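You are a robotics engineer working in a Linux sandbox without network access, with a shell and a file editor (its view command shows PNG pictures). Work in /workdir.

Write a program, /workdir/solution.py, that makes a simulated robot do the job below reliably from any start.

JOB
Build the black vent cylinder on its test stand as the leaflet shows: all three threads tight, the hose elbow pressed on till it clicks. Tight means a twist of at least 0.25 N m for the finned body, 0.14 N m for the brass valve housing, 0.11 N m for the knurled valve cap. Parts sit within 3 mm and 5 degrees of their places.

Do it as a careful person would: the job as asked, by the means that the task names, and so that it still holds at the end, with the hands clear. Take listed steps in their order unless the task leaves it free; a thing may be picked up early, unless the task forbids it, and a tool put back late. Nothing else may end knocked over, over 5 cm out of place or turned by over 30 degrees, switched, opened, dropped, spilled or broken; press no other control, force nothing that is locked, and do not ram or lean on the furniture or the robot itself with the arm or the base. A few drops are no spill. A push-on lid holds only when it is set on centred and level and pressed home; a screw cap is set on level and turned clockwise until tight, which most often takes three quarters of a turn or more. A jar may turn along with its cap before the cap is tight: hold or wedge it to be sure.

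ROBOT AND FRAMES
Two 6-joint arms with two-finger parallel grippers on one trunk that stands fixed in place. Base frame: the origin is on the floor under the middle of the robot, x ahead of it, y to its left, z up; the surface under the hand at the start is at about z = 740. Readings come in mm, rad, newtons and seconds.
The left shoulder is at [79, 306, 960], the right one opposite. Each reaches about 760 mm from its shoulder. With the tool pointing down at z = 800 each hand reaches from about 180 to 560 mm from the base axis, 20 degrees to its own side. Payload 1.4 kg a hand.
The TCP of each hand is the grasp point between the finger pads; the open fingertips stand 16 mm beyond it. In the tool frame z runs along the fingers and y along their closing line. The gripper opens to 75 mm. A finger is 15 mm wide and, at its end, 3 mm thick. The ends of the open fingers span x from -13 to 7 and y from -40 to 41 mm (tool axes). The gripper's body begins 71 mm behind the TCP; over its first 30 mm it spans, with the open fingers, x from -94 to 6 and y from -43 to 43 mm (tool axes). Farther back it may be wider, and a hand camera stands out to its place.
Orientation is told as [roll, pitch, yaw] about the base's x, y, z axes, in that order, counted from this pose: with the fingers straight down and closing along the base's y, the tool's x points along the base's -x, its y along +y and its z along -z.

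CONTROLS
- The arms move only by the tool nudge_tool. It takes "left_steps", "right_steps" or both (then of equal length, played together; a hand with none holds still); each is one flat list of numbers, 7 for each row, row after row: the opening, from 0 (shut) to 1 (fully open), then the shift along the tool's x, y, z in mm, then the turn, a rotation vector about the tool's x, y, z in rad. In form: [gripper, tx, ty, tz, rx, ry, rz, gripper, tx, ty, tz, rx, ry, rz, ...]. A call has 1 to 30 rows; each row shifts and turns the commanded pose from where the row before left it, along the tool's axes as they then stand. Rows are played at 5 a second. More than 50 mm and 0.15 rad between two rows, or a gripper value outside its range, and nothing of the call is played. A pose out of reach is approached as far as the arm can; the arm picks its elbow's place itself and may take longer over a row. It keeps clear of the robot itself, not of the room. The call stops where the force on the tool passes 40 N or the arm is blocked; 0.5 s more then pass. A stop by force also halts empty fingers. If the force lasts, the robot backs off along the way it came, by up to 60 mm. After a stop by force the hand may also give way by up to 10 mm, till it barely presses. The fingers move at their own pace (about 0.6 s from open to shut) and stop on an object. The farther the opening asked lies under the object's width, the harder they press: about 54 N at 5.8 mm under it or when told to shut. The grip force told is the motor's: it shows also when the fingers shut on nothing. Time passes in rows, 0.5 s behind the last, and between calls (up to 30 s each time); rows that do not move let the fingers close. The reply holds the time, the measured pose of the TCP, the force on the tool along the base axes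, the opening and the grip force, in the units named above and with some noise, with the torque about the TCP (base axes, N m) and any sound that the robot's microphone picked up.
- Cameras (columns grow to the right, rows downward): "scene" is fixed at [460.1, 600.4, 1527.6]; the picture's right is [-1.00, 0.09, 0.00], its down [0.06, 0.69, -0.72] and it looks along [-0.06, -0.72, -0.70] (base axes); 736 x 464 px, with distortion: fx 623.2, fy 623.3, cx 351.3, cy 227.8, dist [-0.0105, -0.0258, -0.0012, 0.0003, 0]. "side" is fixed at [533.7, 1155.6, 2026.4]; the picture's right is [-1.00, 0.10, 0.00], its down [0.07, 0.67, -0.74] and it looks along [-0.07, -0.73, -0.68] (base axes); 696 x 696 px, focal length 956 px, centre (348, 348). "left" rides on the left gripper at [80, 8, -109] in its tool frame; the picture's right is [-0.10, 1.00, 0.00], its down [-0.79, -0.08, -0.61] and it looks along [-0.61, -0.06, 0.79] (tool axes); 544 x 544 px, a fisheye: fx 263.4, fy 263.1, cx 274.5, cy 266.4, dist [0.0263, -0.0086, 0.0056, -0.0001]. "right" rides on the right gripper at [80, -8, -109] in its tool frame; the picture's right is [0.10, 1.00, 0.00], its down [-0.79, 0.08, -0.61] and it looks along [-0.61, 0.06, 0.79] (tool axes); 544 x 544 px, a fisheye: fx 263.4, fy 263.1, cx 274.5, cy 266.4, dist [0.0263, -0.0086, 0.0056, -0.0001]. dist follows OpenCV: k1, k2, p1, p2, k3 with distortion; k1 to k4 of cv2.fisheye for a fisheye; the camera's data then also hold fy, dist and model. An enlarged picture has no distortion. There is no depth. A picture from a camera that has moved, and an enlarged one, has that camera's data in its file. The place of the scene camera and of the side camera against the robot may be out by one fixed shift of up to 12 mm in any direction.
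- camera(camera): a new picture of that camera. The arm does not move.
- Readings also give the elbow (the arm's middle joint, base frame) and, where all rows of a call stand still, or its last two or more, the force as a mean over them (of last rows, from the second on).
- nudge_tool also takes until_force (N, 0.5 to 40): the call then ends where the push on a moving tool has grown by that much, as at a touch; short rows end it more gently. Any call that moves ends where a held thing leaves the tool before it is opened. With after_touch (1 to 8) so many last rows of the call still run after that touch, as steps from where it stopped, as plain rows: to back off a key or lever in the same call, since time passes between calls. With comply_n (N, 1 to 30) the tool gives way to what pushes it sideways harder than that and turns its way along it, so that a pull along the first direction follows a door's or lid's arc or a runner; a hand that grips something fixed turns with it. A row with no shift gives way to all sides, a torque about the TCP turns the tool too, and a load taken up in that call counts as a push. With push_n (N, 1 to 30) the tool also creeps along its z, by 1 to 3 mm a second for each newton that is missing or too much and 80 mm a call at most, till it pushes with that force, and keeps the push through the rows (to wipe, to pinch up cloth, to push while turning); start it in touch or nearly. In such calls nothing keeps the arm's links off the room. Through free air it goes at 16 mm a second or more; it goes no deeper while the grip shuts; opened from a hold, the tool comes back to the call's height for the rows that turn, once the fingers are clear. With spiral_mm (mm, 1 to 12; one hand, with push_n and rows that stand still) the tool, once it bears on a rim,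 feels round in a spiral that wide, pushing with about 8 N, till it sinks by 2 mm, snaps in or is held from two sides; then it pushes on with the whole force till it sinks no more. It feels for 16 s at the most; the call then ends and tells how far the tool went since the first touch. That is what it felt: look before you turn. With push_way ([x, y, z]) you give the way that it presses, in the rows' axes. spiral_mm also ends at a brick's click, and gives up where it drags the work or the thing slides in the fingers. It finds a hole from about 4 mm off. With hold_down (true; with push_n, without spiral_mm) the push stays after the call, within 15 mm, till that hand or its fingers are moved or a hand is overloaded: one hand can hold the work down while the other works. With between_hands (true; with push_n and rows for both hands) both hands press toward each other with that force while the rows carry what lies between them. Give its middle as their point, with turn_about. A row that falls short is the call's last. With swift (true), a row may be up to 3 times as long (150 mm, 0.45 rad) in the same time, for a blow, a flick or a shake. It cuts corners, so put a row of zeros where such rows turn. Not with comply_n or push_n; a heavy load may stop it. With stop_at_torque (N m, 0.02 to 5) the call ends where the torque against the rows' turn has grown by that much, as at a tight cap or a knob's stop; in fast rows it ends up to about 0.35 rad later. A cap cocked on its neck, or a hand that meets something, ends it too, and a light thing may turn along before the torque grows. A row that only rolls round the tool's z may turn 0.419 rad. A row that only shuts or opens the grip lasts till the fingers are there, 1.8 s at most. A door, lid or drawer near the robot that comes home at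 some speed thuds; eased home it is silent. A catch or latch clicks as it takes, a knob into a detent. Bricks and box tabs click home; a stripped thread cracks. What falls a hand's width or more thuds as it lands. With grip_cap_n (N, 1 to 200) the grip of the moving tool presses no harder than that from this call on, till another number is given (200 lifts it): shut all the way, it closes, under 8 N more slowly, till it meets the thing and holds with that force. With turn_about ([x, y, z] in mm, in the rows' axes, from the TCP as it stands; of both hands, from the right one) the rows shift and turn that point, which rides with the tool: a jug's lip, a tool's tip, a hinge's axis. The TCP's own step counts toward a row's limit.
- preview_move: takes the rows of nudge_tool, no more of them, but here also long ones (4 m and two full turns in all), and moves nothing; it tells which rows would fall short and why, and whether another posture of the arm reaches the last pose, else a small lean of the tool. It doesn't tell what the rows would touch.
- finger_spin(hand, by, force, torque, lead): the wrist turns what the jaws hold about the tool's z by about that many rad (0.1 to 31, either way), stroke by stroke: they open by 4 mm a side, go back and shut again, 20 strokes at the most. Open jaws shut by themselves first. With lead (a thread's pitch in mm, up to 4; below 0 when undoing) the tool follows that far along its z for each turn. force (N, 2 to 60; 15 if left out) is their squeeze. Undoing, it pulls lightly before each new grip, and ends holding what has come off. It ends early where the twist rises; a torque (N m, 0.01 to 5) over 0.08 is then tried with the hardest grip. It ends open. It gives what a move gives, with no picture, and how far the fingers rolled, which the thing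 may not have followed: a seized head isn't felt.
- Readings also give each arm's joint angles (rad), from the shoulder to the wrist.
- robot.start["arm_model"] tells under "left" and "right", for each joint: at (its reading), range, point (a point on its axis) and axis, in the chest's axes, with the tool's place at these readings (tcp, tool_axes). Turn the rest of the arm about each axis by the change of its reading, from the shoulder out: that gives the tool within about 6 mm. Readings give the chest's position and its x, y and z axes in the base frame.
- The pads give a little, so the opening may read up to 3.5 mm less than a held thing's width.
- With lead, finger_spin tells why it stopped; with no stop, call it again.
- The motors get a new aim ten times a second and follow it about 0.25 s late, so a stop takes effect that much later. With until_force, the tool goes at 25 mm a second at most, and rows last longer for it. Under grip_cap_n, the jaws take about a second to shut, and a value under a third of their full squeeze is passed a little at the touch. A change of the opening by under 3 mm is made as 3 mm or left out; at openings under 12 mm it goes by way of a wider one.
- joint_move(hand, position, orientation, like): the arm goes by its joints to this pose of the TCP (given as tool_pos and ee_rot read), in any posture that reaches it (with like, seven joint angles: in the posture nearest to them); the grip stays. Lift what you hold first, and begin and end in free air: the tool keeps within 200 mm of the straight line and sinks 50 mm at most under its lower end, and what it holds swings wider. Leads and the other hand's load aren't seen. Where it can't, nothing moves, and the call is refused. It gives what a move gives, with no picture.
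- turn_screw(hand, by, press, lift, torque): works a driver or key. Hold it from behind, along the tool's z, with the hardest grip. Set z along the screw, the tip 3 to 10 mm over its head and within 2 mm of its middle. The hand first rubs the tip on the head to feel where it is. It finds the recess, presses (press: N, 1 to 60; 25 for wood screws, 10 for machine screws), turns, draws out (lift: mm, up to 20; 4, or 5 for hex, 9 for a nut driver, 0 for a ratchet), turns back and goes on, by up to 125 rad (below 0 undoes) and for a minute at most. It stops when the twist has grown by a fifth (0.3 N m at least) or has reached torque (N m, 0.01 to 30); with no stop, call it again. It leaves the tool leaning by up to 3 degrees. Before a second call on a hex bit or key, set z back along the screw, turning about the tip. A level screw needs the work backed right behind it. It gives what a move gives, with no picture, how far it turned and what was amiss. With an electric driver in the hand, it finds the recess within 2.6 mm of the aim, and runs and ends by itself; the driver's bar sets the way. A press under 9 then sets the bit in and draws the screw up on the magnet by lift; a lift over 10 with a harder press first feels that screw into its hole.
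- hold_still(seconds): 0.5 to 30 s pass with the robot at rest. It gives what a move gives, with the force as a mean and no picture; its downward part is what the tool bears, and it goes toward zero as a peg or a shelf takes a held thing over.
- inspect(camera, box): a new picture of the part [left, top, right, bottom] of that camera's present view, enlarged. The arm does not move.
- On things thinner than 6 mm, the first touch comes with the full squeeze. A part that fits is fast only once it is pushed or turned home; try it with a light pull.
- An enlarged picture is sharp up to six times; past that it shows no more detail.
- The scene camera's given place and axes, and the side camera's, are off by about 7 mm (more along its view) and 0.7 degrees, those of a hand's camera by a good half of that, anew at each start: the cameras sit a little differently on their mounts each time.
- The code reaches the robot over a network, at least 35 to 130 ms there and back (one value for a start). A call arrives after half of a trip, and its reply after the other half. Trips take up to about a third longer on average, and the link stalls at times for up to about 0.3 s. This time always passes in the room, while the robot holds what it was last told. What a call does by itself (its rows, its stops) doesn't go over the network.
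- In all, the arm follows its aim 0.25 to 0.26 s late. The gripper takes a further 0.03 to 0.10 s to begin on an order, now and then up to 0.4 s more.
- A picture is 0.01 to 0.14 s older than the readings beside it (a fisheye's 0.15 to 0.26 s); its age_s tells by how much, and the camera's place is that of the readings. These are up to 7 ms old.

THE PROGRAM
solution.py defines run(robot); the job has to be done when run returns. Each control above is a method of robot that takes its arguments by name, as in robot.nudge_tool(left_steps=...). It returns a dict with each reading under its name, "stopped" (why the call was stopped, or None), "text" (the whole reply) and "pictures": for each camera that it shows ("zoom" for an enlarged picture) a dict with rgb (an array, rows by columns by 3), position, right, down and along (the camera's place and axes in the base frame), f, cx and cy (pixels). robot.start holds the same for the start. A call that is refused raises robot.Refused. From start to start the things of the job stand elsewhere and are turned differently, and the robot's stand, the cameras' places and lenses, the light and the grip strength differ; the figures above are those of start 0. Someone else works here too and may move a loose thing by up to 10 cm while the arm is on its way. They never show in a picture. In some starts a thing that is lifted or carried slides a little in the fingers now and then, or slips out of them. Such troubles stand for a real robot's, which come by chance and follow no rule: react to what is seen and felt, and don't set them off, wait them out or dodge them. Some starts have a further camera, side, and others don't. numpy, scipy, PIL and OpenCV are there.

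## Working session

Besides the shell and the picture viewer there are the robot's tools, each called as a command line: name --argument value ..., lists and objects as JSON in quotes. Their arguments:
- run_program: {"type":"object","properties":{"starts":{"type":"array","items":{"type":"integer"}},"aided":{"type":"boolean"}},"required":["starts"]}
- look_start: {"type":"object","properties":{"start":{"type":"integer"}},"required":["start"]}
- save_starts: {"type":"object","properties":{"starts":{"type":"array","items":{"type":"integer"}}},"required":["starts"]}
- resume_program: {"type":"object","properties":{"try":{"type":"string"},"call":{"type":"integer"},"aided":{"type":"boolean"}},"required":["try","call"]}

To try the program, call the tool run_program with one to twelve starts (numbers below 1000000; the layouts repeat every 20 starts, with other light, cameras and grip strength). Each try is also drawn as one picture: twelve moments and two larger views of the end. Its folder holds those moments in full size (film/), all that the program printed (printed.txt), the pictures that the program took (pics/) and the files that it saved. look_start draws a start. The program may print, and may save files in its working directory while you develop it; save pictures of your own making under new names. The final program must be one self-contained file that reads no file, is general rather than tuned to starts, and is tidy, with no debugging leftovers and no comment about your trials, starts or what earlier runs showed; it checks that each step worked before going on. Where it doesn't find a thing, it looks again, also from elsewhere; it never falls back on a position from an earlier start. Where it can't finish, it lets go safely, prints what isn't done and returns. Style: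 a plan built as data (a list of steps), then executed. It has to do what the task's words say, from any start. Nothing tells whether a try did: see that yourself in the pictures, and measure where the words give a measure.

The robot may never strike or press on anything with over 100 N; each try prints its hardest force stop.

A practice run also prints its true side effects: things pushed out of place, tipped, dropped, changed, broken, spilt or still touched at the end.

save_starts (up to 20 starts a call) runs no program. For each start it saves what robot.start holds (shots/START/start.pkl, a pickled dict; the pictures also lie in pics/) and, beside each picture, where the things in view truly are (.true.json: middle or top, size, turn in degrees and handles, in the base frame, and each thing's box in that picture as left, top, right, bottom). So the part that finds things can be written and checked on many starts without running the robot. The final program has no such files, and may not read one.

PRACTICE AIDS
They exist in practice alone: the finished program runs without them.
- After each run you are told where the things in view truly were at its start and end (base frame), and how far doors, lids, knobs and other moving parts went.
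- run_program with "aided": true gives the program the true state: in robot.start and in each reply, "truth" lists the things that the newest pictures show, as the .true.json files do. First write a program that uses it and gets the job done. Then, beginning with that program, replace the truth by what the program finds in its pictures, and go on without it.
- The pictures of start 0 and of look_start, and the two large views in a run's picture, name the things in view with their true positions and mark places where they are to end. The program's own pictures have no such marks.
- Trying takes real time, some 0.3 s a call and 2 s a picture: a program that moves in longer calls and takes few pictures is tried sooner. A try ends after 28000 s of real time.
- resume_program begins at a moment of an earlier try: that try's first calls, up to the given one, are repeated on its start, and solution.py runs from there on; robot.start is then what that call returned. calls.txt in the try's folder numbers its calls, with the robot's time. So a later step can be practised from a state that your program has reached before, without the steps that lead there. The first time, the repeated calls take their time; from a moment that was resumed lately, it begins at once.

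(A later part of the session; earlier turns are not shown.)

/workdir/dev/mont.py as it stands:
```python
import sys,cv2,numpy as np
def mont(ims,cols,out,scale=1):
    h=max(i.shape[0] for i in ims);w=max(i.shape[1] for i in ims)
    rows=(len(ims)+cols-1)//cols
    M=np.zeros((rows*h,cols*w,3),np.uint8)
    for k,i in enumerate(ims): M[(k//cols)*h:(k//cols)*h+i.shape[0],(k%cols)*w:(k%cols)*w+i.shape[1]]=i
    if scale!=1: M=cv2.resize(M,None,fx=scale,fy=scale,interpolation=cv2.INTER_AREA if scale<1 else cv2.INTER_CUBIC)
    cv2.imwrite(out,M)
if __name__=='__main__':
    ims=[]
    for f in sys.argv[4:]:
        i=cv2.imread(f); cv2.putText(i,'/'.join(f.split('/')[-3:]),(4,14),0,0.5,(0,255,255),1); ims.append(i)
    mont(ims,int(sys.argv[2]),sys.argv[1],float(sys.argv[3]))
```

```bash
cd /workdir; cat src/p2_parts.py
```

```text
# ------------------------------------------------------------------------------------------------- part models

class Shape:
    """Points along a thing's edges, and the convex solids that hide them."""

    def __init__(self, step):
        self.step = step
        self.points, self.tangents = np.zeros((0, 3)), np.zeros((0, 3))
        self.cones, self.wires, self.solids = [], [], []

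    def edge(self, points, tangents):
        self.points, self.tangents = np.vstack([self.points, points]), np.vstack([self.tangents, tangents])
        return self

    def line(self, a, b):
        span = np.subtract(b, a, dtype=float)
        n = max(round(np.linalg.norm(span) / self.step), 1)
        return self.edge(a + (np.arange(n)[:, None] + .5) / n * span, np.tile(unit(span), (n, 1)))

    def ring(self, radius, z, T=np.eye(4)):
        a = np.linspace(0, TURN, max(round(TURN * radius / self.step), 8), endpoint=False)
        outward = np.c_[np.cos(a), np.sin(a), 0 * a]
        return self.edge(apply(T, radius * outward + z * UP), np.cross(UP, outward) @ T[:3, :3].T)

    def solid(self, corners):
        self.solids.append(np.unique(ConvexHull(corners).equations.round(4), axis=0))
        return self

    def core(self, profile, T=np.eye(4)):
        return self.solid(apply(T, [r * heading(k * TURN / 20) + z * UP for r, z in profile for k in range(20)]))

    def flanks(self, profile, T=np.eye(4)):
        for (r0, z0), (r1, z1) in zip(profile, profile[1:]):
            n = round(1.5 * np.hypot(z1 - z0, r1 - r0) / self.step)
            if n:
                u = (np.arange(n) + .5) / n
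                self.cones.append((T, r0 + u * (r1 - r0), z0 + u * (z1 - z0), *unit(np.array([z1 - z0, r0 - r1]))))
        return self

    def lathe(self, profile, rings=None, T=np.eye(4)):
        """A convex body of revolution from (radius, z) pairs; rings tells which pairs show as edges."""
        for i in range(len(profile)) if rings is None else rings:
            self.ring(*profile[i], T)
        return self.flanks(profile, T).core(profile, T)

    def prism(self, corners, z0, z1, top_only=False):
        for a, b in zip(corners, np.roll(corners, -1, 0)):
            self.line([*a, z1], [*b, z1])
            if not top_only:
                self.line([*a, z0], [*b, z0]).line([*a, z0], [*a, z1])
        return self.solid([(*a, z) for a in corners for z in (z0, z1)])

    def coil(self, radius, wire, turns, heights):
        t = np.arange(0, turns[-1], 2 * self.step / (TURN * radius))
        line = np.c_[radius * np.cos(TURN * t), radius * np.sin(TURN * t), np.interp(t, turns, heights)]
        self.wires.append((line, unit(np.gradient(line, axis=0)), wire))
        return self

    def hides(self, eye, points, grow=-.1):
        hidden = np.zeros(len(points), bool)
        for planes in self.solids:
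            rate = (eye - points) @ planes[:, :3].T + 1e-9
            t = (grow - planes[:, 3] - points @ planes[:, :3].T) / rate
            hidden |= np.where(rate < 0, t, 0).max(1) < np.where(rate > 0, t, 1).min(1)
        return hidden

    def contour(self, eye):
        """The points and tangents of all edges and silhouettes that show from eye."""
        points, tangents = [self.points], [self.tangents]
        for T, r, z, nr, nz in self.cones:
            e = apply(inv(T), eye)
            c = (nr * r[0] + nz * (z[0] - e[2])) / (nr * np.hypot(e[0], e[1]) + 1e-9)
            for side in (1, -1) if abs(c) < .98 else ():
                outward = heading(bearing(e) + side * np.arccos(c))
                points.append(apply(T, r[:, None] * outward + z[:, None] * UP))
                tangents.append(np.tile(T[:3, :3] @ (nr * UP - nz * outward), (len(r), 1)))
        for line, along, wire in self.wires:
            across = wire * unit(np.cross(along, eye - line))
            points += [line + across, line - across]
            tangents += [along, along]
        points, tangents = np.vstack(points), np.vstack(tangents)
        shown = ~self.hides(eye, points)
        return points[shown], tangents[shown]


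def rectangle(x0, x1, y0, y1):
    return np.array([(x0, y0), (x1, y0), (x1, y1), (x0, y1)])


def body_shape():
    shape = Shape(2).lathe([(26.75, 0), (26.75, 13)], [0]).lathe([(17, 110), (17, 123)], [1]).ring(7.27, 123)
    for k in range(12):
        shape.prism(rectangle(18, 28.8, -1.8, 1.8) @ rot(UP * k * TURN / 12)[:2, :2], 13, 108, top_only=True)
    return shape.flanks([(28.5, 13), (28.5, 108)]).core([(22, 13), (22, 105)])


def hand_shape(opening):
    shape = Shape(1)
    for side in (1, -1):
        tip, middle, root = ([(x, side * (opening / 2 + y), z) for x in (back, 7) for y in (0, thickness)]
                             for back, thickness, z in ((-8, 2, 16), (-25, 8, -12), (-80, 32, -66)))
        shape.solid(tip + middle).solid(middle + root)
    shape.solid(list(itertools.product((-94, 6), (-48, 48), (-66, -96))))
    return shape.solid(list(itertools.product((-76, -12), (-32, 32), (-96, -240))))


SHEET = pose((0, -96, 0), rot([-.48, 0, 0]))
BARB = pose((0, 0, 16.66), rot([0, TURN / 4, 0]))


def leaflet_shape():
    shape = Shape(10)
    corners = apply(SHEET, [(-210, 0, 0), (210, 0, 0), (210, 0, 297), (-210, 0, 297)])
    for a, b in zip(corners, np.roll(corners, -1, 0)):
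        shape.line(a, b)
    return shape


@dataclass
class Kind:
    """What is known of a thing beforehand. Its origin is the middle of its foot and z is its axis."""
    shape: Shape
    height: float
    radius: float
    colour: str = ""
    half: tuple = (0, 0)
    period: float = 0        # the turn after which it looks the same again; 0 if round
    pinch: float = 0         # the height at which the fingertips take it
    width: float = 0         # its width there
    squeeze: float = 30
    weight: float = 0


KINDS = {
    "stand": Kind(Shape(2.5).prism(rectangle(-59.7, 59.7, -49.7, 49.7), 1.9, 17)
                  .lathe([(19.45, 17), (19.45, 56), (17, 60)]).ring(16.2, 60),
                  60, 19.5, "plain", half=(60, 50), period=TURN / 2, pinch=42, width=39, squeeze=200),
    "board": Kind(Shape(4).prism(rectangle(-80, 80, -55, 55), 0, 16), 26, 0, "green", half=(80, 55), period=TURN / 2),
    "leaflet": Kind(leaflet_shape(), 265, 0, half=(210, 96), period=TURN),
    "body": Kind(body_shape(), 123, 29, "black", period=TURN / 12, pinch=92, width=57.5, squeeze=200, weight=4.4),
    "sleeve": Kind(Shape(2).lathe([(26.75, 0), (26.75, 58)]).lathe([(12, 58), (12, 71), (11, 72)], [0, 2]).ring(5, 72),
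                   72, 27, "black", pinch=42, width=53.5, squeeze=200, weight=1.5),
    "washer": Kind(Shape(1.5).lathe([(26.5, 0), (26.5, 4)]).ring(12.55, 4), 4, 26.5, "red", pinch=4, width=53,
                   squeeze=15),
    "housing": Kind(Shape(1).lathe([(6, 0), (6, 9.6)], [0])
                    .prism([13.9 * heading((k + .5) * TURN / 6)[:2] for k in range(6)], 9.6, 23.6)
                    .core([(8.7, 23.6), (8.7, 26.6)]).lathe([(9.7, 26.6), (9.7, 37), (9.1, 37.8)], [2]).ring(6.9, 37.8),
                    37.8, 13.9, "brass", period=TURN / 6, pinch=22, width=26, weight=.7),
    "cap": Kind(Shape(1).lathe([(12.97, 0), (12.97, 22.5), (11.5, 24)]).lathe([(4, 24), (4, 32.8), (2.8, 34)])
                .ring(2, 34), 34, 13, "brass", pinch=16, width=26, weight=.5),
    "elbow": Kind(Shape(.8).lathe([(8, 0), (8, 21), (6, 23)]).lathe([(4.1, 8), (4.1, 20), (3.1, 24)], [2], BARB),
                  23, 8, "blue", period=TURN, pinch=15, width=16),
    "poppet": Kind(Shape(.7).lathe([(5.42, 0), (5.42, 5.2)]).lathe([(2.5, 5.2), (2.5, 25), (1.6, 26.1)], [0, 2]),
                   26, 5.5, "plain", pinch=22, width=5, squeeze=20),
    "spring": Kind(Shape(.7).coil(4.4, .5, (0, .75, 7.25, 8), (.5, 1.3, 21.2, 22)).core([(3.7, 2), (3.7, 20.5)]),
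                   22.5, 5, "plain", period=TURN, pinch=19, width=9.8, squeeze=15),
}
```

```bash
cd /workdir; cat src/p3_vision.py; cat dev/t9.py
```

```text
# ------------------------------------------------------------------------------------------------------ vision

class View:
    """A picture, its lens and the frame of the camera that took it."""

    def __init__(self, picture, camera):
        self.camera = camera
        self.rgb = np.asarray(picture["rgb"])
        self.size = np.array(self.rgb.shape[1::-1])
        self.focal = np.array([picture["f"], picture.get("fy", picture["f"])])
        self.centre = np.array([picture["cx"], picture["cy"]]) - .5
        self.fisheye = picture.get("model") == "fisheye"
        self.dist = picture.get("dist")
        self.cache = {}

    def project(self, points):
        """Pixels of points given in the camera's frame."""
        k = self.dist
        if self.fisheye:
            r = np.hypot(points[..., 0], points[..., 1]) + 1e-9
            angle = np.arctan2(r, points[..., 2])
            xy = points[..., :2] * (angle * np.polyval([*k[3::-1], 1], angle ** 2) / r)[..., None]
        else:
            xy = points[..., :2] / np.maximum(points[..., 2:], 1e-3)
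            if k is not None:
                r2 = np.minimum((xy ** 2).sum(-1, keepdims=True), 1.2)
                skew = np.array([k[3], k[2]])
                xy = xy * (np.polyval([k[4], k[1], k[0], 1], r2) + 2 * (xy @ skew)[..., None]) + r2 * skew
        return xy * self.focal + self.centre

    def slopes(self, points):
        """How the pixels of points change as the points shift: (..., 2, 3)."""
        here = self.project(points)
        return np.stack([(self.project(points + step) - here) / .01 for step in .01 * np.eye(3)], -1)

    def inside(self, pixels, margin=3):
        inside = np.all((pixels > margin) & (pixels < self.size - 1 - margin), -1)
        if self.fisheye:
            inside &= np.linalg.norm(pixels - self.centre, axis=-1) < 1.1 * self.focal[0] - margin
        return inside

    def shrunk(self, factor):
        """The same view with pixels about factor times as large."""
        level = round(2 * np.log2(max(factor, 1)))
        if level and ("shrunk", level) not in self.cache:
            small = self.cache["shrunk", level] = copy.copy(self)
            small.size, small.cache = np.ceil(self.size / 2 ** (level / 2)).astype(int), {}
            small.rgb = cv2.resize(self.rgb, tuple(map(int, small.size)), interpolation=cv2.INTER_AREA)
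            scale = small.size / self.size
            small.focal, small.centre = self.focal * scale, (self.centre + .5) * scale - .5
        return self.cache.get(("shrunk", level), self)

    def smooth(self, sigma):
        if sigma not in self.cache:
            self.cache[sigma] = cv2.GaussianBlur(16 * np.sqrt(self.rgb.astype(np.float32) + 10), (0, 0), sigma)
        return self.cache[sigma]

    def sample(self, pixels, sigma):
        """Smoothed colours at a two-dimensional array of pixels."""
        return cv2.remap(self.smooth(sigma), pixels.astype(np.float32), None, cv2.INTER_LINEAR,
                         borderMode=cv2.BORDER_REPLICATE)

    def directions(self):
        """The direction of the edge at each pixel, as a doubled angle weighted by its clearness."""
        if "directions" not in self.cache:
            gx, gy = (cv2.Scharr(self.smooth(.8), -1, *order) / 32 for order in ((1, 0), (0, 1)))
            xx, yy, xy = (gx * gx).sum(2), (gy * gy).sum(2), (gx * gy).sum(2)
            norm = .6 * (xx + yy + cv2.GaussianBlur(xx + yy, (0, 0), 2)) + 8
            self.cache["directions"] = np.dstack([(xx - yy) / norm, 2 * xy / norm])
        return self.cache["directions"]

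    def match(self, pixels, normals, reach):
        """How well a contour lies on the picture's edges at each shift of up to reach pixels."""
        spots = np.round(pixels).astype(int)
        corner = spots.min(0)
        spots -= corner
        width, height = spots.max(0) + 1
        template = np.zeros((height, width, 2), np.float32)
        nx, ny = normals.T
        np.add.at(template, (spots[:, 1], spots[:, 0]), np.c_[nx * nx - ny * ny, 2 * nx * ny])
        crop = cv2.warpAffine(self.directions(), np.c_[np.eye(2), reach - corner],
                              (int(width + 2 * reach), int(height + 2 * reach)), flags=cv2.INTER_NEAREST)
        return cv2.matchTemplate(crop, template, cv2.TM_CCORR) / len(spots)

    def seek_edges(self, pixels, normals, reach):
        """For each contour point: how far along its normal the likeliest edge lies, and how clear that is."""
        offsets = np.arange(-2 * reach - 2, 2 * reach + 3) / 2
        line = pixels[:, None] + offsets[:, None] * normals[:, None]
        left, middle, right = (self.sample(line + side * normals[:, None, ::-1] * [1, -1], .7) for side in (-1, 0, 1))
        mean = (left + middle + right) / 3
        across = np.linalg.norm(mean[:, 2:] - mean[:, :-2], axis=2)
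        along = np.linalg.norm(left - right, axis=2)[:, 2:-2]
        contrast = across[:, 1:-1]
        peak = (contrast >= across[:, 2:]) & (contrast > across[:, :-2])
        clearness = peak * contrast ** 2 / (contrast ** 2 + 6 + along ** 2)
        best = np.argmax(clearness * contrast ** .3 * np.exp(-1.5 * (offsets[2:-2] / reach) ** 2), 1)
        rows = np.arange(len(pixels))
        a, b, c = (across[rows, best + k] for k in range(3))
        fraction = np.clip(.5 * (a - c) / np.minimum(a - 2 * b + c, -1e-6), -.5, .5)
        return offsets[best + 2] + fraction / 2, clearness[rows, best]

    def trace(self, shape, M, screens=(), margin=3):
        """The contour of a shape at the pose M in the camera's frame: points, pixels, normals, share in sight."""
        points, tangents = shape.contour(inv(M)[:3, 3])
        points = apply(M, points)
        pixels = self.project(points)
        shown = self.inside(pixels, margin)
        for screen, from_camera, grow in screens:
            shown &= ~screen.hides(from_camera[:3, 3], apply(from_camera, points), grow)
        along = unit(self.project(points + .05 * tangents @ M[:3, :3].T) - pixels + 1e-12)
        return points[shown], pixels[shown], along[shown, ::-1] * [-1, 1], shown.mean()


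def has_colour(view, kind, M):
    """Whether the picture has the kind's colour where a thing at the pose M in the camera's frame would show."""
    if not kind.colour:
        return True
    radius = max(.7 * kind.radius, .8 * kind.half[1])
    probes = [radius * heading(k * TURN / 12) + .4 * kind.height * UP for k in range(12)]
    red, green, blue = np.median(view.sample(view.project(apply(M, probes))[None], .7)[0], 0) ** 2 / 256
    return {"red": red > 1.3 * green and red > 1.4 * blue,
            "brass": red > 1.3 * blue and green > 1.2 * blue,
            "blue": blue > 1.3 * red,
            "green": green > 1.05 * red,
            "black": green < 130,
            "plain": blue < 1.7 * red and red < 2 * blue}[kind.colour]


@dataclass
class Sighting:
    """A fitted model: its twist from the expected pose (camera axes), and what the edges tell about that twist."""
    quality: float = 0
    share: float = 0
    twist: np.ndarray = None
    information: np.ndarray = None
    evidence: np.ndarray = None


def edge_slopes(view, points, normals, origin):
    """How far each contour point moves along its normal as the thing shifts and turns about origin."""
    gradient = np.einsum("ni,nij->nj", normals, view.slopes(points))
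    return np.c_[gradient, np.cross(points - origin, gradient)]


def search(view, shape, M, spread, spins, screens):
    """The spin and twist at which a model best matches within its spread, and how coarse that match is."""
    points, _, normals, _ = view.trace(shape, M, screens)
    middle = points.mean(0)
    shift = edge_slopes(view, np.array([middle, middle]), np.eye(2), M[:3, 3])
    scatter = shift @ spread @ shift.T + .1 * np.eye(2)
    gain = spread @ shift.T @ np.linalg.inv(scatter)
    slopes = edge_slopes(view, points, normals, M[:3, 3])
    blur = np.sqrt(np.mean(slopes @ (spread - gain @ shift @ spread) * slopes) * 6)
    coarse = view.shrunk(min(blur / 2, 4))
    scale = view.focal[0] / coarse.focal[0]
    reach = int(min(2 * np.sqrt(scatter.diagonal().max()), 250) / scale) + 2
    shifts = scale * np.dstack(np.meshgrid(*2 * [np.arange(-reach, reach + 1)]))
    penalty = .02 * (shifts @ np.linalg.inv(scatter + 2 * np.eye(2)) * shifts).sum(2)
    found = [(-1, 0, np.zeros(6))]
    for spin in spins:
        _, pixels, normals, _ = coarse.trace(shape, spun(M, spin), screens)
        if len(pixels):
            scores = coarse.match(pixels, normals, reach) - penalty
            found.append((scores.max(), spin, gain @ shifts.reshape(-1, 2)[scores.argmax()]))
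    return (*max(found, key=lambda entry: entry[0])[1:], scale)


def refine(view, shape, M, spread, twist, scale, screens):
    """Pulls a model onto the picture's edges, from coarse to fine."""
    prior = np.linalg.inv(spread)
    for factor, reach in ((scale, 4), (scale, 3), (scale ** .5, 3), (1, 3), (1, 2), (1, 2)):
        level, now = view.shrunk(factor), moved(M, twist)
        points, pixels, normals, share = level.trace(shape, now, screens)
        if len(points) < 12:
            return Sighting()
        gaps, clearness = level.seek_edges(pixels, normals, reach)
        slopes = edge_slopes(level, points, normals, now[:3, 3])
        for _ in range(5):
            weights = clearness / (1 + (4 * gaps / reach) ** 2) ** 1.5
            weighted = slopes.T * weights
            step = np.linalg.solve(weighted @ slopes + prior, weighted @ gaps - prior @ twist)
            twist, gaps = twist + step, gaps - slopes @ step
    pixel_error = np.hypot(.3, .15 * view.focal[0] / M[2, 3])
    trust = 20 * share / len(points) / pixel_error ** 2
    information = trust * weighted @ slopes
    return Sighting(np.mean(clearness * np.exp(-gaps ** 2 / 2)), share, twist, information,
                    information @ twist + trust * weighted @ gaps)


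def scan(view, kind, spots, postures, span):
    """Likely poses (score, pose) of a thing that rests in one of the postures within span of one of the spots."""
    camera = view.camera.pose()
    to_camera, found = inv(camera), []
    for spot in spots:
        middle = apply(to_camera, spot + UP * kind.height / 2)
        density = view.focal[0] / np.linalg.norm(middle)
        if middle[2] < 50 or not view.inside(view.project(middle), -.5 * span * density):
            continue
        level = view.shrunk(.9 * density * kind.shape.step)
        slide = level.slopes(middle) @ to_camera[:3, :2]
        reach = int(span * np.abs(slide).sum(1).max()) + 1
        shifts = np.dstack(np.meshgrid(*2 * [np.arange(-reach, reach + 1)]))
        within = np.abs(shifts @ np.linalg.inv(slide).T).max(2) <= 1.1 * span
        for posture in postures:
            T = pose(spot) @ posture
            _, pixels, normals, share = level.trace(kind.shape, to_camera @ T, margin=-reach)
            if len(pixels) < 12:
                continue
            scores = level.match(pixels, normals, reach) * within * share
            aim, offset = level.project(middle) + shifts.reshape(-1, 2)[scores.argmax()], np.zeros(2)
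            for _ in range(3):
                offset += np.linalg.solve(slide, aim - level.project(middle + to_camera[:3, :2] @ offset))
            T[:2, 3] += offset
            if scores.max() > .15 and has_colour(view, kind, to_camera @ T):
                found.append((scores.max(), T))
    return found


import sys,pickle,time;sys.path.insert(0,'/workdir/dev')
from main import *
class Cam:
    def __init__(s,p):
        u,_,vt=np.linalg.svd(np.array([p['right'],p['down'],p['along']]).T);s.T=pose(p['position'],u@vt)
    def pose(s): return s.T
def true_pose(t):
    R=rot(UP*np.radians(t['yaw']));p=np.array([*t['centre'][:2],t['foot_top_z'][0]])
    return pose(p-R@[8,0,0]*t['name'].endswith('elbow'),R)
def grid(x0,x1,y0,y1,d): return [np.array([x,y,TABLE]) for x in np.arange(x0+d/2,x1,d) for y in np.arange(y0+d/2,y1,d)]
if __name__=='__main__':
 names=sys.argv[1].split(',') if len(sys.argv)>1 else list(KINDS)
 print('    ',''.join('%-14s'%n for n in names))
 for s in eval(sys.argv[2]) if len(sys.argv)>2 else range(20,30):
  D=pickle.load(open(f'runs/011_start{s}/tiles.pkl','rb'));T={t['name'].split()[-1]:t for t in D['truth']}
  for cam in ('scene','side'):
    c=Cam(D[cam]);whole=[View(D[cam],c)];tiles=[View(p,c) for p in D['tiles'][cam]];o='';t0=time.time()
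    for n in names:
        k=KINDS[n];yaws={'stand':np.arange(18)*TURN/36,'board':np.arange(18)*TURN/36,'leaflet':np.arange(-2.8,-.3,.12),'housing':np.arange(3)*TURN/18,'elbow':np.arange(12)*TURN/12,'spring':np.arange(3)*TURN/3}.get(n,[0])
        ps=[spun(pose(UP*22*(n=='washer')),y) for y in yaws];sp=grid(620,980,-600,600,120) if n=='leaflet' else grid(180,780,-660,660,120)
        F=sorted([f for v in (whole if k.shape.step>1 else tiles) for f in scan(v,k,sp,ps,60)],key=lambda f:-f[0]);G=[]
        for f in F:
            if all(np.linalg.norm(f[1][:3,3]-g[1][:3,3])>20+k.half[1]*.5 for g in G): G.append(f)
        if n not in T: o+='%-14s'%('? %.2f'%(G[0][0] if G else 0));continue
        ok=[np.linalg.norm(g[1][:2,3]-true_pose(T[n])[:2,3])<40+k.half[1]*.3 for g in G]
        o+='%-14s'%('%s %.2f/%.2f'%(ok.index(True) if any(ok) else '-',G[ok.index(True)][0] if any(ok) else 0,G[ok.index(False)][0] if not all(ok) else 0))
    print(s,cam[:2],o,'%.1f'%(time.time()-t0),len(tiles))
```

```bash
cd /workdir; cat dev/kin.py; cat dev/quick.py; cat solution.py; cat dev/last.sh
```

```text
import numpy as np
from scipy.spatial.transform import Rotation as Rot
UP = np.array([0., 0., 1.])
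def rot(v): return Rot.from_rotvec(v).as_matrix()
def rotvec(R): return Rot.from_matrix(R).as_rotvec()
def pose(R=np.eye(3), p=(0, 0, 0)):
    T = np.eye(4); T[:3, :3] = R; T[:3, 3] = p; return T
def inv(T): return pose(T[:3, :3].T, -T[:3, :3].T @ T[:3, 3])
DOWN = np.diag([-1., 1., -1.])
def tool_rot(yaw, lean=0.): return rot([0, 0, yaw]) @ rot([0, -lean, 0]) @ DOWN
def read_pose(r, h): return pose(Rot.from_euler('xyz', r[h + '_ee_rot']).as_matrix() @ DOWN, r[h + '_tool_pos'])
SIDE={'left':1,'right':-1}
LINKS=np.array([[20,0,0],[0,0,264],[-60,0,245],[0,0,74],[0,0,0],[44,0,166.3]])
AXES=np.array([[0,0,1],[0,1,0],[0,1,0],[0,1,0],[1,0,0],[0,0,1]],float)
LIM=np.array([[-2.5,2.5],[-1.536,2.059],[0.24,3.054],[-1.536,1.536],[-1.536,1.536],[-2.059,2.059]])
def base(h): return np.array([60.,300*SIDE[h],960])
def read_q(r,h):
    j=r[h+'_joint angles'];s=-SIDE[h]
    return np.array([s*j[0],j[1],j[3],j[4],s*(j[5]-np.pi/2),s*j[6]])
def fk(h,q,full=False):
    R=np.eye(3);p=base(h);P=[];A=[]
    for Rj,a,l in zip(rot(AXES*np.asarray(q)[:,None]),AXES,LINKS):
        P.append(p);A.append(R@a);R=R@Rj;p=p+R@l
    return (pose(R,p),np.array(P),np.array(A)) if full else pose(R,p)
def ik(h,T):
    R=T[:3,:3];w=T[:3,3]-R@LINKS[5]-base(h)
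    a=np.arctan2(w[1],w[0]);L=rot([0,0,-a])@R
    pitch=np.arctan2(L[0,2],L[2,2])%(2*np.pi);b=-np.arcsin(L[1,2]);r=np.arctan2(L[1,0],L[1,1])
    x=np.hypot(w[0],w[1])-20-74*np.sin(pitch);z=w[2]-74*np.cos(pitch)
    l1,l2=264,np.hypot(245,60)
    c=(x*x+z*z-l1*l1-l2*l2)/(2*l1*l2)
    if abs(c)>1: return None
    e=np.arccos(c);s=np.arctan2(x,z)-np.arctan2(l2*np.sin(e),l1+l2*c);e+=np.arctan2(60,245)
    q=np.array([a,s,e,pitch-s-e,b,r])
    return q if np.all(q>=LIM[:,0]) and np.all(q<=LIM[:,1]) else None
def radial(h,p): return np.arctan2(p[1]-base(h)[1],p[0]-60)
class Arm:
    def __init__(s,robot,h):
        s.robot=robot;s.h=h;s.r=robot.start;s.cmd=read_pose(s.r,h);s.g=s.r[h+'_width']/75
    @property
    def T(s): return read_pose(s.r,s.h)
    def show(s,tag):
        r=s.r;h=s.h
        print(tag,'t=%.1f'%r['clock'],r['stopped'],r[h+'_tool_pos'],r[h+'_ee_rot'],'F',r.get(h+'_mean force',r[h+'_ft_force']),r[h+'_moment'],r[h+'_width'],r[h+'_grip_force'],[l for l in r['text'].split('\n') if not l.startswith(('left_','right_','chest','clock','right joints','left joints'))])
    def play(s,Ts,**kw):
        rows=[]
        for T in Ts:
            d=inv(s.cmd)@T;rows+=[float(s.g),*map(float,d[:3,3]),*map(float,rotvec(d[:3,:3]))];s.cmd=T
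        for i in range(0,len(rows),210):
            s.r=s.robot.nudge_tool(**{s.h+'_steps':rows[i:i+210]},**kw)
        return s.r
    def line(s,T,step=25,still=0,**kw):
        v=rotvec(T[:3,:3]@s.cmd[:3,:3].T);d=T[:3,3]-s.cmd[:3,3]
        n=int(max(np.linalg.norm(d)/step,np.linalg.norm(v)/.12))+1
        return s.play([pose(rot(v*k/n)@s.cmd[:3,:3],s.cmd[:3,3]+d*k/n) for k in range(1,n+1)]+[T]*still,**kw)
    def jm(s,T):
        s.r=s.robot.joint_move(hand=s.h,position=list(map(float,T[:3,3])),orientation=list(map(float,Rot.from_matrix(T[:3,:3]@DOWN).as_euler('xyz'))));s.cmd=T
        return s.r
    def grip(s,w,n=3,**kw):
        s.g=w/75;return s.play([s.cmd]*n,**kw)
from offcal import *
np.set_printoptions(precision=1,suppress=True,linewidth=190)
class Q(Arm):
    def __init__(s,robot,h,start):
        super().__init__(robot,h);s.x=pickle.load(open('/workdir/tmp/offcal.pkl','rb'))[start,h]
    @property
    def true(s):
        q=read_q(s.r,s.h);return true_fk(s.h,q,s.x)@inv(fk(s.h,q))@s.T
    def go(s,p,R,jm=False,fine=0,**kw):
        T=to_cmd(s.h,pose(R,p),s.x)
        s.jm(T) if jm else s.line(T,**kw)
        for i in range(fine):
            e=T[:3,3]-s.T[:3,3]
            if np.linalg.norm(e*[1,1,.5])<.4: break
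            s.line(pose(s.cmd[:3,:3],s.cmd[:3,3]+e*.8),still=1)
    def say(s,tag):
        r=s.r;h=s.h
        print(tag,'t=%.0f'%r['clock'],r['stopped'],s.true[:3,3],'yaw %.2f'%r[h+'_ee_rot'][2],'lag',s.cmd[:3,3]-s.T[:3,3],'F',r.get(h+'_mean force',r[h+'_ft_force']),r[h+'_moment'],r[h+'_width'],r[h+'_grip_force'],[l for l in r['text'].split('\n') if not l.startswith(('left_','right_','chest','clock','right joints','left joints'))])
def truth(robot,*names,cam='side'):
    r=robot.camera(camera=cam);T={t['name'].split()[-1]:t for t in r['truth']}
    print('   TRUTH',[(n,T[n]['centre'],T[n]['yaw'],T[n]['tilt'],T[n]['foot_top_z']) for n in names if n in T]);return T
def zoom(robot,c,cam,p,half):
    v=View(c);C=apply(inv(v.T),p);u,w=v.project(C);b=half*v.f[0]/C[2]
    return robot.inspect(camera=cam,box=[float(np.clip(a,0,m)) for a,m in zip((u-b,w-b,u+b,w+b),np.tile(v.size,2))])
def notes(r): return [l for l in r['text'].split('\n') if not l.startswith(('left_','right_','chest','clock','right joints','left joints'))]
def rows(A,Ts):
    c=A.cmd;o=[]
    for T in Ts: d=inv(c)@T;o+=[float(A.g),*map(float,d[:3,3]),*map(float,rotvec(d[:3,:3]))];c=T
    return o
P=lambda x,y,z:np.array([x,y,z],float)
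def tru(robot,*names):
    T={}
    for cam in ('side','scene','left','right'):
        T.update({t['name'].split()[-1]:t for t in robot.camera(camera=cam)['truth']})
        if all(n in T for n in names): break
    return T
def show(A,*names):
    T={t['name'].split()[-1]:t for t in A.r['truth']}
    print('      ',[(n,T[n]['centre'][:2],T[n]['yaw'],T[n]['tilt'],T[n]['foot_top_z']) for n in names if n in T]);return T
def xy(t): return true_pose(t)[:3,3]*[1,1,0]
def pick(A,name,z,w,f=25,lean=0,yaw=None):
    p=xy(tru(A.robot,name)[name]);R=tool_rot(radial(A.h,p) if yaw is None else yaw,lean);A.go(p+UP*(z+70),R,jm=True);A.grip(min(75,w+20),1);A.go(p+UP*(z+45),R,fine=2)
    p=xy(tru(A.robot,name)[name]);A.go(p+UP*(z+45),R,fine=2);A.go(p+UP*z,R,fine=3,step=10);A.grip(0,8,grip_cap_n=f);A.say('gripped');show(A,name);A.go(p+UP*(z+60),R,step=10,still=2);A.say('lifted');show(A,name);return R
def shift(A,d,**kw): return A.line(pose(A.cmd[:3,:3],A.cmd[:3,3]+d),**kw)
def align(A,name,onto):
    for i in range(4):
        T=tru(A.robot,name,onto);e=xy(T[onto])-xy(T[name])
        if np.abs(e).max()<.6: break
        shift(A,e*.8,still=2)
    A.say('aligned');show(A,name,onto)
def swing(A,a,dz=0,**kw): return A.line(pose(rot([0,0,a])@A.cmd[:3,:3],A.cmd[:3,3]+UP*dz),**kw)
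def arc(A,p,y0,y1,lean,still=1,off=0,**kw):
    n=int(abs(y1-y0)/.13)+1;Ts=[to_cmd(A.h,pose(tool_rot(y,lean),p+off),A.x) for y in np.linspace(y0,y1,n+1)[1:]]
    return A.play(Ts+Ts[-1:]*still,**kw)
def jac(h,q):
    T,Pj,Aj=fk(h,q,True);return np.c_[np.cross(Aj,T[:3,3]-Pj)/1000,Aj].T
import sys;sys.path.insert(0,'/workdir/dev')
from quick import *
def run(robot):
    out={'start':robot.start,'tiles':{}}
    for h in SIDE:
        A=Arm(robot,h);A.jm(pose(tool_rot(SIDE[h]*.5,.6),base(h)+[230*np.cos(.5),230*np.sin(.5)*SIDE[h],110]))
    out['r']={k:v for k,v in A.r.items() if k!='pictures'};tr={t['name']+str(t['centre']):t for t in robot.start['truth']}
    for cam in ('scene','side'):
        if cam not in robot.start['pictures']: continue
        r=robot.camera(camera=cam);c=r['pictures'][cam];tr.update({t['name']+str(t['centre']):t for t in r['truth']});v=View(c);out[cam]=c;out['tiles'][cam]=[]
        G=np.array([(x,y,755) for x in range(220,760,30) for y in range(-600,640,30)],float);C=apply(inv(v.T),G);px=v.project(C);todo=v.inside(px,0)&(C[:,2]>0)
        while todo.any():
            i=np.flatnonzero(todo);i=i[np.argmin(px[i,0]+px[i,1])];k=np.clip(2*C[i,2]/v.f[0],1,6);sz=v.size/k;m=80/k
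            best=None
            for a in np.linspace(0,1,5):
                for b in np.linspace(0,1,5):
                    lo=px[i]-m-(sz-2*m)*[a,b];n=todo&np.all((px>=lo+m-1e-3)&(px<=lo+sz-m+1e-3),1)
                    if best is None or n.sum()>best[0].sum(): best=(n,lo)
            todo&=~best[0];lo=np.clip(best[1],0,v.size-sz-.01)
            out['tiles'][cam].append(robot.inspect(camera=cam,box=[*map(float,lo),*map(float,lo+sz)])['pictures']['zoom'])
        print(cam,len(out['tiles'][cam]),end=' ')
    out['truth']=list(tr.values())
    pickle.dump(out,open('tiles.pkl','wb'))
d=$(ls -dt /workdir/runs/* | head -1); echo $d; cut -c1-${1:-260} $d/printed.txt | head -${2:-1000}; tail -1 $d/calls.txt
```

View /workdir/start0/pics/000_scene.png

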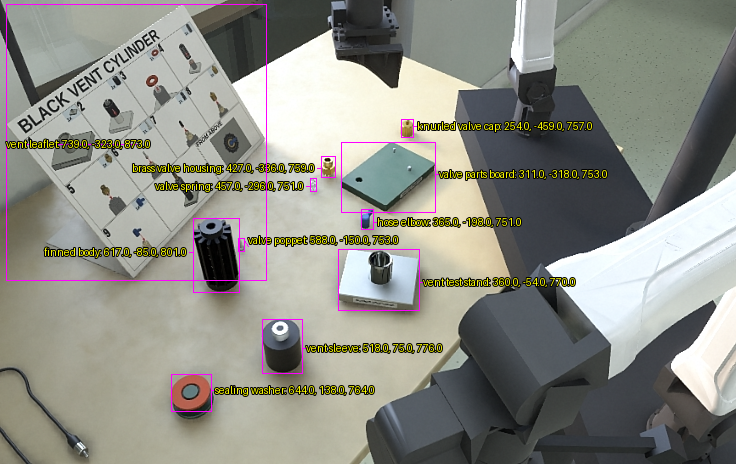

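```bash
cd /workdir; cat dev/top.py; cat dev/offcal.py; cat dev/vis.py | head -150; ls tmp; ls shots/0 shots/0/pics; cat shots/0/pics/*scene*.true.json | head -80
```

```text
import json,glob,cv2,numpy as np,sys
sys.path.insert(0,'dev')
from mont import mont
def things(s):
    T={}
    for f in glob.glob(f'shots/{s}/pics/*.true.json'):
        for t in json.load(open(f))['things']:
            if 'yaw' in t: T[t['name'].split()[-1]]=t
            elif __name__=='__main__': print(s,t)
    return T
if __name__=='__main__':
  ims=[];k=.29
  for s in range(20):
    im=np.full((265,400,3),255,np.uint8);px=lambda x,y:(int(200-y*k),int(262-x*k))
    for y in (300,-300):
        for r in (450,600): cv2.circle(im,px(60,y),int(r*k),(210,210,210),1)
    T=things(s)
    for n,t in T.items():
        a=np.radians(t['yaw']);R=np.array([[np.cos(a),-np.sin(a)],[np.sin(a),np.cos(a)]]);c=np.array(t['centre'][:2])
        P=[px(*(c+R@(np.array(t['size'][:2])/2*d))) for d in ([1,1],[1,-1],[-1,-1],[-1,1])]
        cv2.polylines(im,[np.array(P)],True,(0,0,255) if n=='stand' else (0,140,0) if n in('board','leaflet') else (0,0,0),1)
        if n not in('rest','board','leaflet','stand'): cv2.putText(im,n[:2],px(c[0]+20,c[1]-20),0,.4,(200,0,0),1)
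    cv2.putText(im,str(s)+' '+','.join(n for n in 'stand sleeve washer body housing poppet spring cap elbow board leaflet'.split() if n not in T),(3,255),0,.5,(0,0,0),1);cv2.rectangle(im,(0,0),(399,264),0,1);ims.append(im)
  mont(ims,4,'tmp/a.png')
import sys,pickle;sys.path.insert(0,'/workdir/dev')
from shapes import *
from scipy.optimize import least_squares
def true_fk(h,q,x): return moved(fk(h,q+x[:6]),np.r_[x[12:15]*1000,x[15:18]],base(h))
def to_cmd(h,T,x):
    B=moved(np.eye(4),np.r_[x[12:15]*1000,x[15:18]],base(h));old=LIM.copy();LIM[:]+=[-.2,.2];q=ik(h,inv(B)@T);LIM[:]=old
    return fk(h,q-x[:6])
if __name__=='__main__':
  D=pickle.load(open('tmp/hand.pkl','rb'));C={}
  for s in (0,7,9):
    for h in SIDE:
        L=[d for d in D if d[:2]==(s,h)];qs=[read_q(d[3],h) for d in L]
        def err(x):
            o=[]
            for q,d in zip(qs,L):
                T=true_fk(h,q,x)@inv(fk(h,q))@d[4]@pose(rot(x[9:12]),x[6:9]*1000)
                W=np.linalg.cholesky(np.linalg.inv(10*np.linalg.inv(d[6])+np.diag([.3,.3,.3,.001,.001,.001])**2)).T
                o.append(W@np.r_[d[5][:3,3]-T[:3,3],rotvec(d[5][:3,:3]@T[:3,:3].T)])
            return np.r_[np.ravel(o),x/np.r_[[.03]*6,[.004]*3,[.005]*3,[.006]*3,[.01]*3]]
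        r=least_squares(err,np.zeros(18),loss='soft_l1');C[s,h]=r.x;x=r.x
        print(s,h,round(r.cost),np.degrees(x[:6]).round(2),(x[6:9]*1e3).round(1),np.degrees(x[9:12]).round(2),(x[12:15]*1e3).round(1),np.degrees(x[15:]).round(2))
  pickle.dump(C,open('tmp/offcal.pkl','wb'))
import cv2, numpy as np
from kin import *
def unit(v): return v / np.linalg.norm(v, axis=-1, keepdims=True)
def apply(T, P): return np.asarray(P, float) @ T[:3, :3].T + T[:3, 3]

class View:
    def __init__(s, pic):
        s.rgb = np.asarray(pic['rgb']); s.size = np.array(s.rgb.shape[1::-1])
        s.f = np.array([pic['f'], pic.get('fy', pic['f'])]); s.c = np.array([pic['cx'], pic['cy']]) - .5
        s.model = pic.get('model'); s.dist = pic.get('dist')
        u, _, vt = np.linalg.svd(np.array([pic['right'], pic['down'], pic['along']]).T)
        s.told = pose(u @ vt, pic['position']); s.T = s.told; s.levels = {}
    def project(s, P):
        k = s.dist
        if s.model == 'fisheye':
            r = np.hypot(P[..., 0], P[..., 1]) + 1e-9; a = np.arctan2(r, P[..., 2]); b = a * a
            xy = P[..., :2] * (a * (1 + b * (k[0] + b * (k[1] + b * (k[2] + b * k[3])))) / r)[..., None]
        else:
            xy = P[..., :2] / np.maximum(P[..., 2:], 1e-3)
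            if k is not None:
                x, y = xy[..., 0], xy[..., 1]; b = np.minimum(x * x + y * y, 1.2); g = 1 + b * (k[0] + b * (k[1] + b * k[4]))
                xy = np.stack([x * g + 2 * k[2] * x * y + k[3] * (b + 2 * x * x), y * g + 2 * k[3] * x * y + k[2] * (b + 2 * y * y)], -1)
        return xy * s.f + s.c
    def inside(s, px, m=3):
        ok = np.all((px > m) & (px < s.size - 1 - m), -1)
        if s.model == 'fisheye': ok &= np.linalg.norm(px - s.c, axis=-1) < 1.1 * s.f[0] - m
        return ok
    def smooth(s, sigma):
        if sigma not in s.levels:
            s.levels[sigma] = cv2.GaussianBlur(16 * np.sqrt(s.rgb.astype(np.float32) + 10), (0, 0), sigma)
        return s.levels[sigma]

def sample(img, px):
    p = px.astype(np.float32); sh = p.shape[:-1]
    p = p.reshape(sh[0], -1, 2)
    return cv2.remap(img, p[..., 0], p[..., 1], cv2.INTER_LINEAR, borderMode=cv2.BORDER_REPLICATE).reshape(*sh, -1)

class Shape:
    def __init__(s, step):
        s.step = step; s.P = np.zeros((0, 3)); s.D = np.zeros((0, 3)); s.cones = []; s.solids = []
    def edge(s, P, D): s.P = np.vstack([s.P, P]); s.D = np.vstack([s.D, D]); return s
    def ring(s, r, z, at=(0, 0), T=np.eye(4)):
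        n = max(int(6.283 * r / s.step + .37), 8); a = np.arange(n) * 2 * np.pi / n
        return s.edge(apply(T, np.c_[at[0] + r * np.cos(a), at[1] + r * np.sin(a), np.full(n, z)]), np.c_[-np.sin(a), np.cos(a), 0 * a] @ T[:3, :3].T)
    def line(s, a, b):
        a = np.array(a, float); d = np.array(b) - a; n = max(int(np.linalg.norm(d) / s.step + .37), 1)
        return s.edge(a + (np.arange(n)[:, None] + .5) / n * d, np.tile(unit(d), (n, 1)))
    def lathe(s, prof, rings=None, T=np.eye(4), sides=True):
        for i, (r, z) in enumerate(prof):
            if rings is None or i in rings: s.ring(r, z, T=T)
        a = np.arange(20) * np.pi / 10
        planes = [[0, 0, -1, -prof[0][1]], [0, 0, 1, prof[-1][1]]]
        for (r0, z0), (r1, z1) in zip(prof, prof[1:]):
            nr, nz = unit(np.array([z1 - z0, r0 - r1], float))
            planes += np.c_[nr * np.cos(a), nr * np.sin(a), nz + 0 * a, nr * r0 * .987 + nz * z0 + 0 * a].tolist()
            n = int(np.hypot(z1 - z0, r1 - r0) / s.step * 1.5 + .37)
            if sides and n: u = (np.arange(n) + .5) / n; s.cones.append((T, r0 + u * (r1 - r0), z0 + u * (z1 - z0), nr, nz))
        planes = np.array(planes, float); n = planes[:, :3] @ T[:3, :3].T
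        s.solids.append(np.c_[n, planes[:, 3] + n @ T[:3, 3]]); return s
    def prism(s, poly, z0, z1, edges='tbs'):
        poly = np.array(poly, float); planes = [[0, 0, -1, -z0], [0, 0, 1, z1]]
        for a, b in zip(poly, np.roll(poly, -1, 0)):
            if 'b' in edges: s.line([*a, z0], [*b, z0])
            if 't' in edges: s.line([*a, z1], [*b, z1])
            if 's' in edges: s.line([*a, z0], [*a, z1])
            n = unit(np.array([b[1] - a[1], a[0] - b[0]])); planes.append([*n, 0, n @ a])
        s.solids.append(np.array(planes, float)); return s
    def hides(s, eye, P, grow=-.1):
        hid = np.zeros(len(P), bool); d = eye - P
        for pl in s.solids:
            gap = pl[:, 3] + grow - P @ pl[:, :3].T; rate = d @ pl[:, :3].T + 1e-9; t = gap / rate
            hid |= np.where(rate < 0, t, 0).max(1) < np.where(rate > 0, t, 1).min(1).clip(max=1)
        return hid
    def outline(s, eye):
        P, D = [s.P], [s.D]
        for T, r, z, nr, nz in s.cones:
            e = apply(inv(T), eye); c = (nr * r[0] + nz * (z[0] - e[2])) / (nr * np.hypot(e[0], e[1]) + 1e-9)
            if abs(c) < .98:
                for a in np.arctan2(e[1], e[0]) + np.arccos(c) * np.array([1, -1]):
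                    P.append(apply(T, np.c_[r * np.cos(a), r * np.sin(a), z])); D.append(np.tile(T[:3, :3] @ [-nz * np.cos(a), -nz * np.sin(a), nr], (len(r), 1)))
        return np.vstack(P), np.vstack(D)
    def contour(s, eye):
        P, D = s.outline(eye); ok = ~s.hides(eye, P); return P[ok], D[ok]

def trace(view, shape, M, blockers=()):
    """visible model points, pixels, normals; M = object in camera; blockers = (shape, pose in camera, grow)"""
    P, D = shape.contour(inv(M)[:3, 3]); C = apply(M, P); px = view.project(C); ok = view.inside(px)
    for b, B, grow in blockers:
        Bi = inv(B); ok &= ~b.hides(Bi[:3, 3], apply(Bi, C), grow)
    t = unit(view.project(apply(M, P + .05 * D)) - px + 1e-12)
    return P[ok], px[ok], np.c_[-t[ok, 1], t[ok, 0]]

def seek_edges(view, px, n, reach):
    sigma = .7 if reach < 5 else 1.4 if reach < 10 else 2.5
    h = max(sigma * .7, .5); k = int(reach / h) + 2; off = np.arange(-k, k + 1) * h
    t = np.c_[n[:, 1], -n[:, 0]]; img = view.smooth(sigma)
    g = px[:, None, :] + off[None, :, None] * n[:, None, :]
    a, b, c = (sample(img, g + w * sigma * 1.5 * t[:, None, :]) for w in (-1, 0, 1))
    v = (a + b + c) / 3
    across = np.linalg.norm(v[:, 2:] - v[:, :-2], axis=2) / (2 * h) * sigma / .7
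    along = np.linalg.norm((a - c)[:, 1:-1], axis=2) / (3 * .7)
    m = across[:, 1:-1]; peak = (m >= across[:, 2:]) & (m > across[:, :-2]); o = off[2:-2]
    strength = m * m / (m * m + 6 + 4 * along[:, 1:-1] ** 2)
    i = np.argmax(peak * strength * m ** .3 * np.exp(-(o / reach) ** 2 * 1.5), 1); r = np.arange(len(px))
    l, c0, u = across[r, i], across[r, i + 1], across[r, i + 2]
    return o[i] + h * np.clip(.5 * (l - u) / np.minimum(l - 2 * c0 + u, -1e-6), -.5, .5), strength[r, i] * peak[r, i]

def field(view, shrink):
    key = ('field', shrink)
    if key not in view.levels:
        img = view.smooth(.7) if shrink == 1 else cv2.GaussianBlur(cv2.resize(view.smooth(.7), None, fx=1 / shrink, fy=1 / shrink, interpolation=cv2.INTER_AREA), (0, 0), .5)
        gx, gy = cv2.Scharr(img, -1, 1, 0) / 32, cv2.Scharr(img, -1, 0, 1) / 32
        xx, yy, xy = (gx * gx).sum(2), (gy * gy).sum(2), (gx * gy).sum(2)
        e = xx + yy; d = .6 * e + .6 * cv2.GaussianBlur(e, (0, 0), 2) + 8
        view.levels[key] = np.dstack([(xx - yy) / d, 2 * xy / d])
    return view.levels[key]

def score_map(view, px, n, reach, shrink=1):
    F = field(view, shrink); p = np.round((px + .5) / shrink - .5).astype(int); k = int(reach / shrink) + 1
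    lo = p.min(0); p -= lo; w, h = p.max(0) + 1
    tpl = np.zeros((h, w, 2), np.float32); np.add.at(tpl, (p[:, 1], p[:, 0]), np.c_[n[:, 0] ** 2 - n[:, 1] ** 2, 2 * n[:, 0] * n[:, 1]])
    crop = cv2.warpAffine(F, np.float32([[1, 0, k - lo[0]], [0, 1, k - lo[1]]]), (int(w + 2 * k), int(h + 2 * k)), flags=cv2.INTER_NEAREST)
    return cv2.matchTemplate(crop, tpl, cv2.TM_CCORR) / len(p)

def refine(items, x, sigma, reaches=(8, 5, 3, 2, 2), centre=None):
    """items: (view, shape, place(x)->M, blockers(x))"""
    x = np.array(x, float); sigma = np.array(sigma, float); centre = np.zeros_like(x) if centre is None else centre
    for reach in reaches:
        J, E, W, idx = [], [], [], []
        for i, (view, shape, place, block) in enumerate(items):
            P, px, n = trace(view, shape, place(x), block(x))
            if len(P) < 4: continue
            e, w = seek_edges(view, px, n, reach)
            J.append(np.stack([((view.project(apply(place(x + d), P)) - px) * n).sum(1) / 1e-3 for d in np.diag(sigma * 1e-3)], 1)); E.append(e); W.append(w); idx.append(np.full(len(e), i))
        if not J: return x, np.zeros(len(items)), np.zeros((len(x), len(x)))
        J, E, W, idx = np.vstack(J), np.hstack(E), np.hstack(W), np.hstack(idx); d = np.zeros(len(x))
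        for _ in range(5):
            c = max(reach / 4, .5); w = W / (1 + ((E - J @ d) / c) ** 2) ** 1.5 / max(c, 1) ** 2
            H = J.T @ (J * w[:, None]); d = np.linalg.solve(H + np.eye(len(x)), J.T @ (w * E) - (x - centre) / sigma)
        x = x + d * sigma
    good = W * np.exp(-(E - J @ d) ** 2 / 2)
    return x, np.array([good[idx == i].mean() if (idx == i).any() else 0 for i in range(len(items))]), H / np.outer(sigma, sigma)
def moved(T, x, about=None):
    c = T[:3, 3] if about is None else about; R = rot(x[3:6])
    return pose(R @ T[:3, :3], R @ (T[:3, 3] - c) + c + x[:3])
def draw(view, items, x, up=1):
    im = cv2.resize(view.rgb[..., ::-1], None, fx=up, fy=up, interpolation=cv2.INTER_CUBIC)
    for v, shape, place, block in items:
        if v is view:
            for p in trace(v, shape, place(x), block(x))[1]: cv2.circle(im, tuple(np.round(((p + .5) * up - .5) * 8).astype(int)), 7, (255, 0, 255), -1, cv2.LINE_AA, 3)
a.png
b.png
c.png
fits.pkl
hand.pkl
leaf.png
offcal.pkl
shots/0:
pics
start.pkl

shots/0/pics:
000_left.json
000_left.png
000_left.true.json
000_right.json
000_right.png
000_right.true.json
000_scene.json
000_scene.png
000_scene.true.json
000_side.json
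000_side.png
000_side.true.json
{"time_s": 0.0, "things": [{"name": "vent test stand", "centre": [360.0, -54.0, 770.0], "size": [120.0, 100.0, 60.0], "yaw": 165.0, "tilt": 0, "foot_top_z": [740.0, 800.0], "box": [338, 249, 419, 310]}, {"name": "vent sleeve", "centre": [518.0, 75.0, 776.0], "size": [54.0, 54.0, 72.0], "yaw": 121.0, "tilt": 0, "foot_top_z": [740.0, 812.0], "box": [262, 319, 302, 373]}, {"name": "sealing washer", "centre": [644.0, 138.0, 764.0], "size": [53.0, 53.0, 4.0], "yaw": 157.0, "tilt": 0, "foot_top_z": [762.0, 766.0], "box": [171, 374, 211, 411]}, {"name": "valve poppet", "centre": [588.0, -150.0, 753.0], "size": [11.0, 11.0, 26.0], "yaw": -18.0, "tilt": 0, "foot_top_z": [740.0, 766.0], "box": [238, 238, 244, 251]}, {"name": "valve spring", "centre": [457.0, -296.0, 751.0], "size": [10.0, 10.0, 23.0], "yaw": -20.0, "tilt": 0, "foot_top_z": [740.0, 763.0], "box": [310, 178, 316, 191]}, {"name": "finned body", "centre": [617.0, -85.0, 801.0], "size": [58.0, 58.0, 123.0], "yaw": 22.0, "tilt": 0, "foot_top_z": [740.0, 863.0], "box": [193, 218, 239, 292]}, {"name": "brass valve housing", "centre": [427.0, -336.0, 759.0], "size": [28.0, 24.0, 38.0], "yaw": -100.0, "tilt": 0, "foot_top_z": [740.0, 778.0], "box": [321, 156, 335, 177]}, {"name": "knurled valve cap", "centre": [254.0, -459.0, 757.0], "size": [26.0, 26.0, 34.0], "yaw": 27.0, "tilt": 0, "foot_top_z": [740.0, 774.0], "box": [401, 119, 413, 137]}, {"name": "hose elbow", "centre": [365.0, -198.0, 751.0], "size": [32.0, 16.0, 23.0], "yaw": -123.0, "tilt": 0, "foot_top_z": [740.0, 763.0], "box": [361, 209, 373, 229]}, {"name": "valve parts board", "centre": [311.0, -318.0, 753.0], "size": [160.0, 110.0, 26.0], "yaw": -135.0, "tilt": 0, "foot_top_z": [740.0, 766.0], "box": [341, 142, 435, 212]}, {"name":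 "vent leaflet", "centre": [739.0, -323.0, 873.0], "size": [420.0, 193.0, 265.0], "yaw": -120.0, "tilt": 0, "foot_top_z": [740.0, 1005.0], "box": [6, 4, 266, 280]}]}
```

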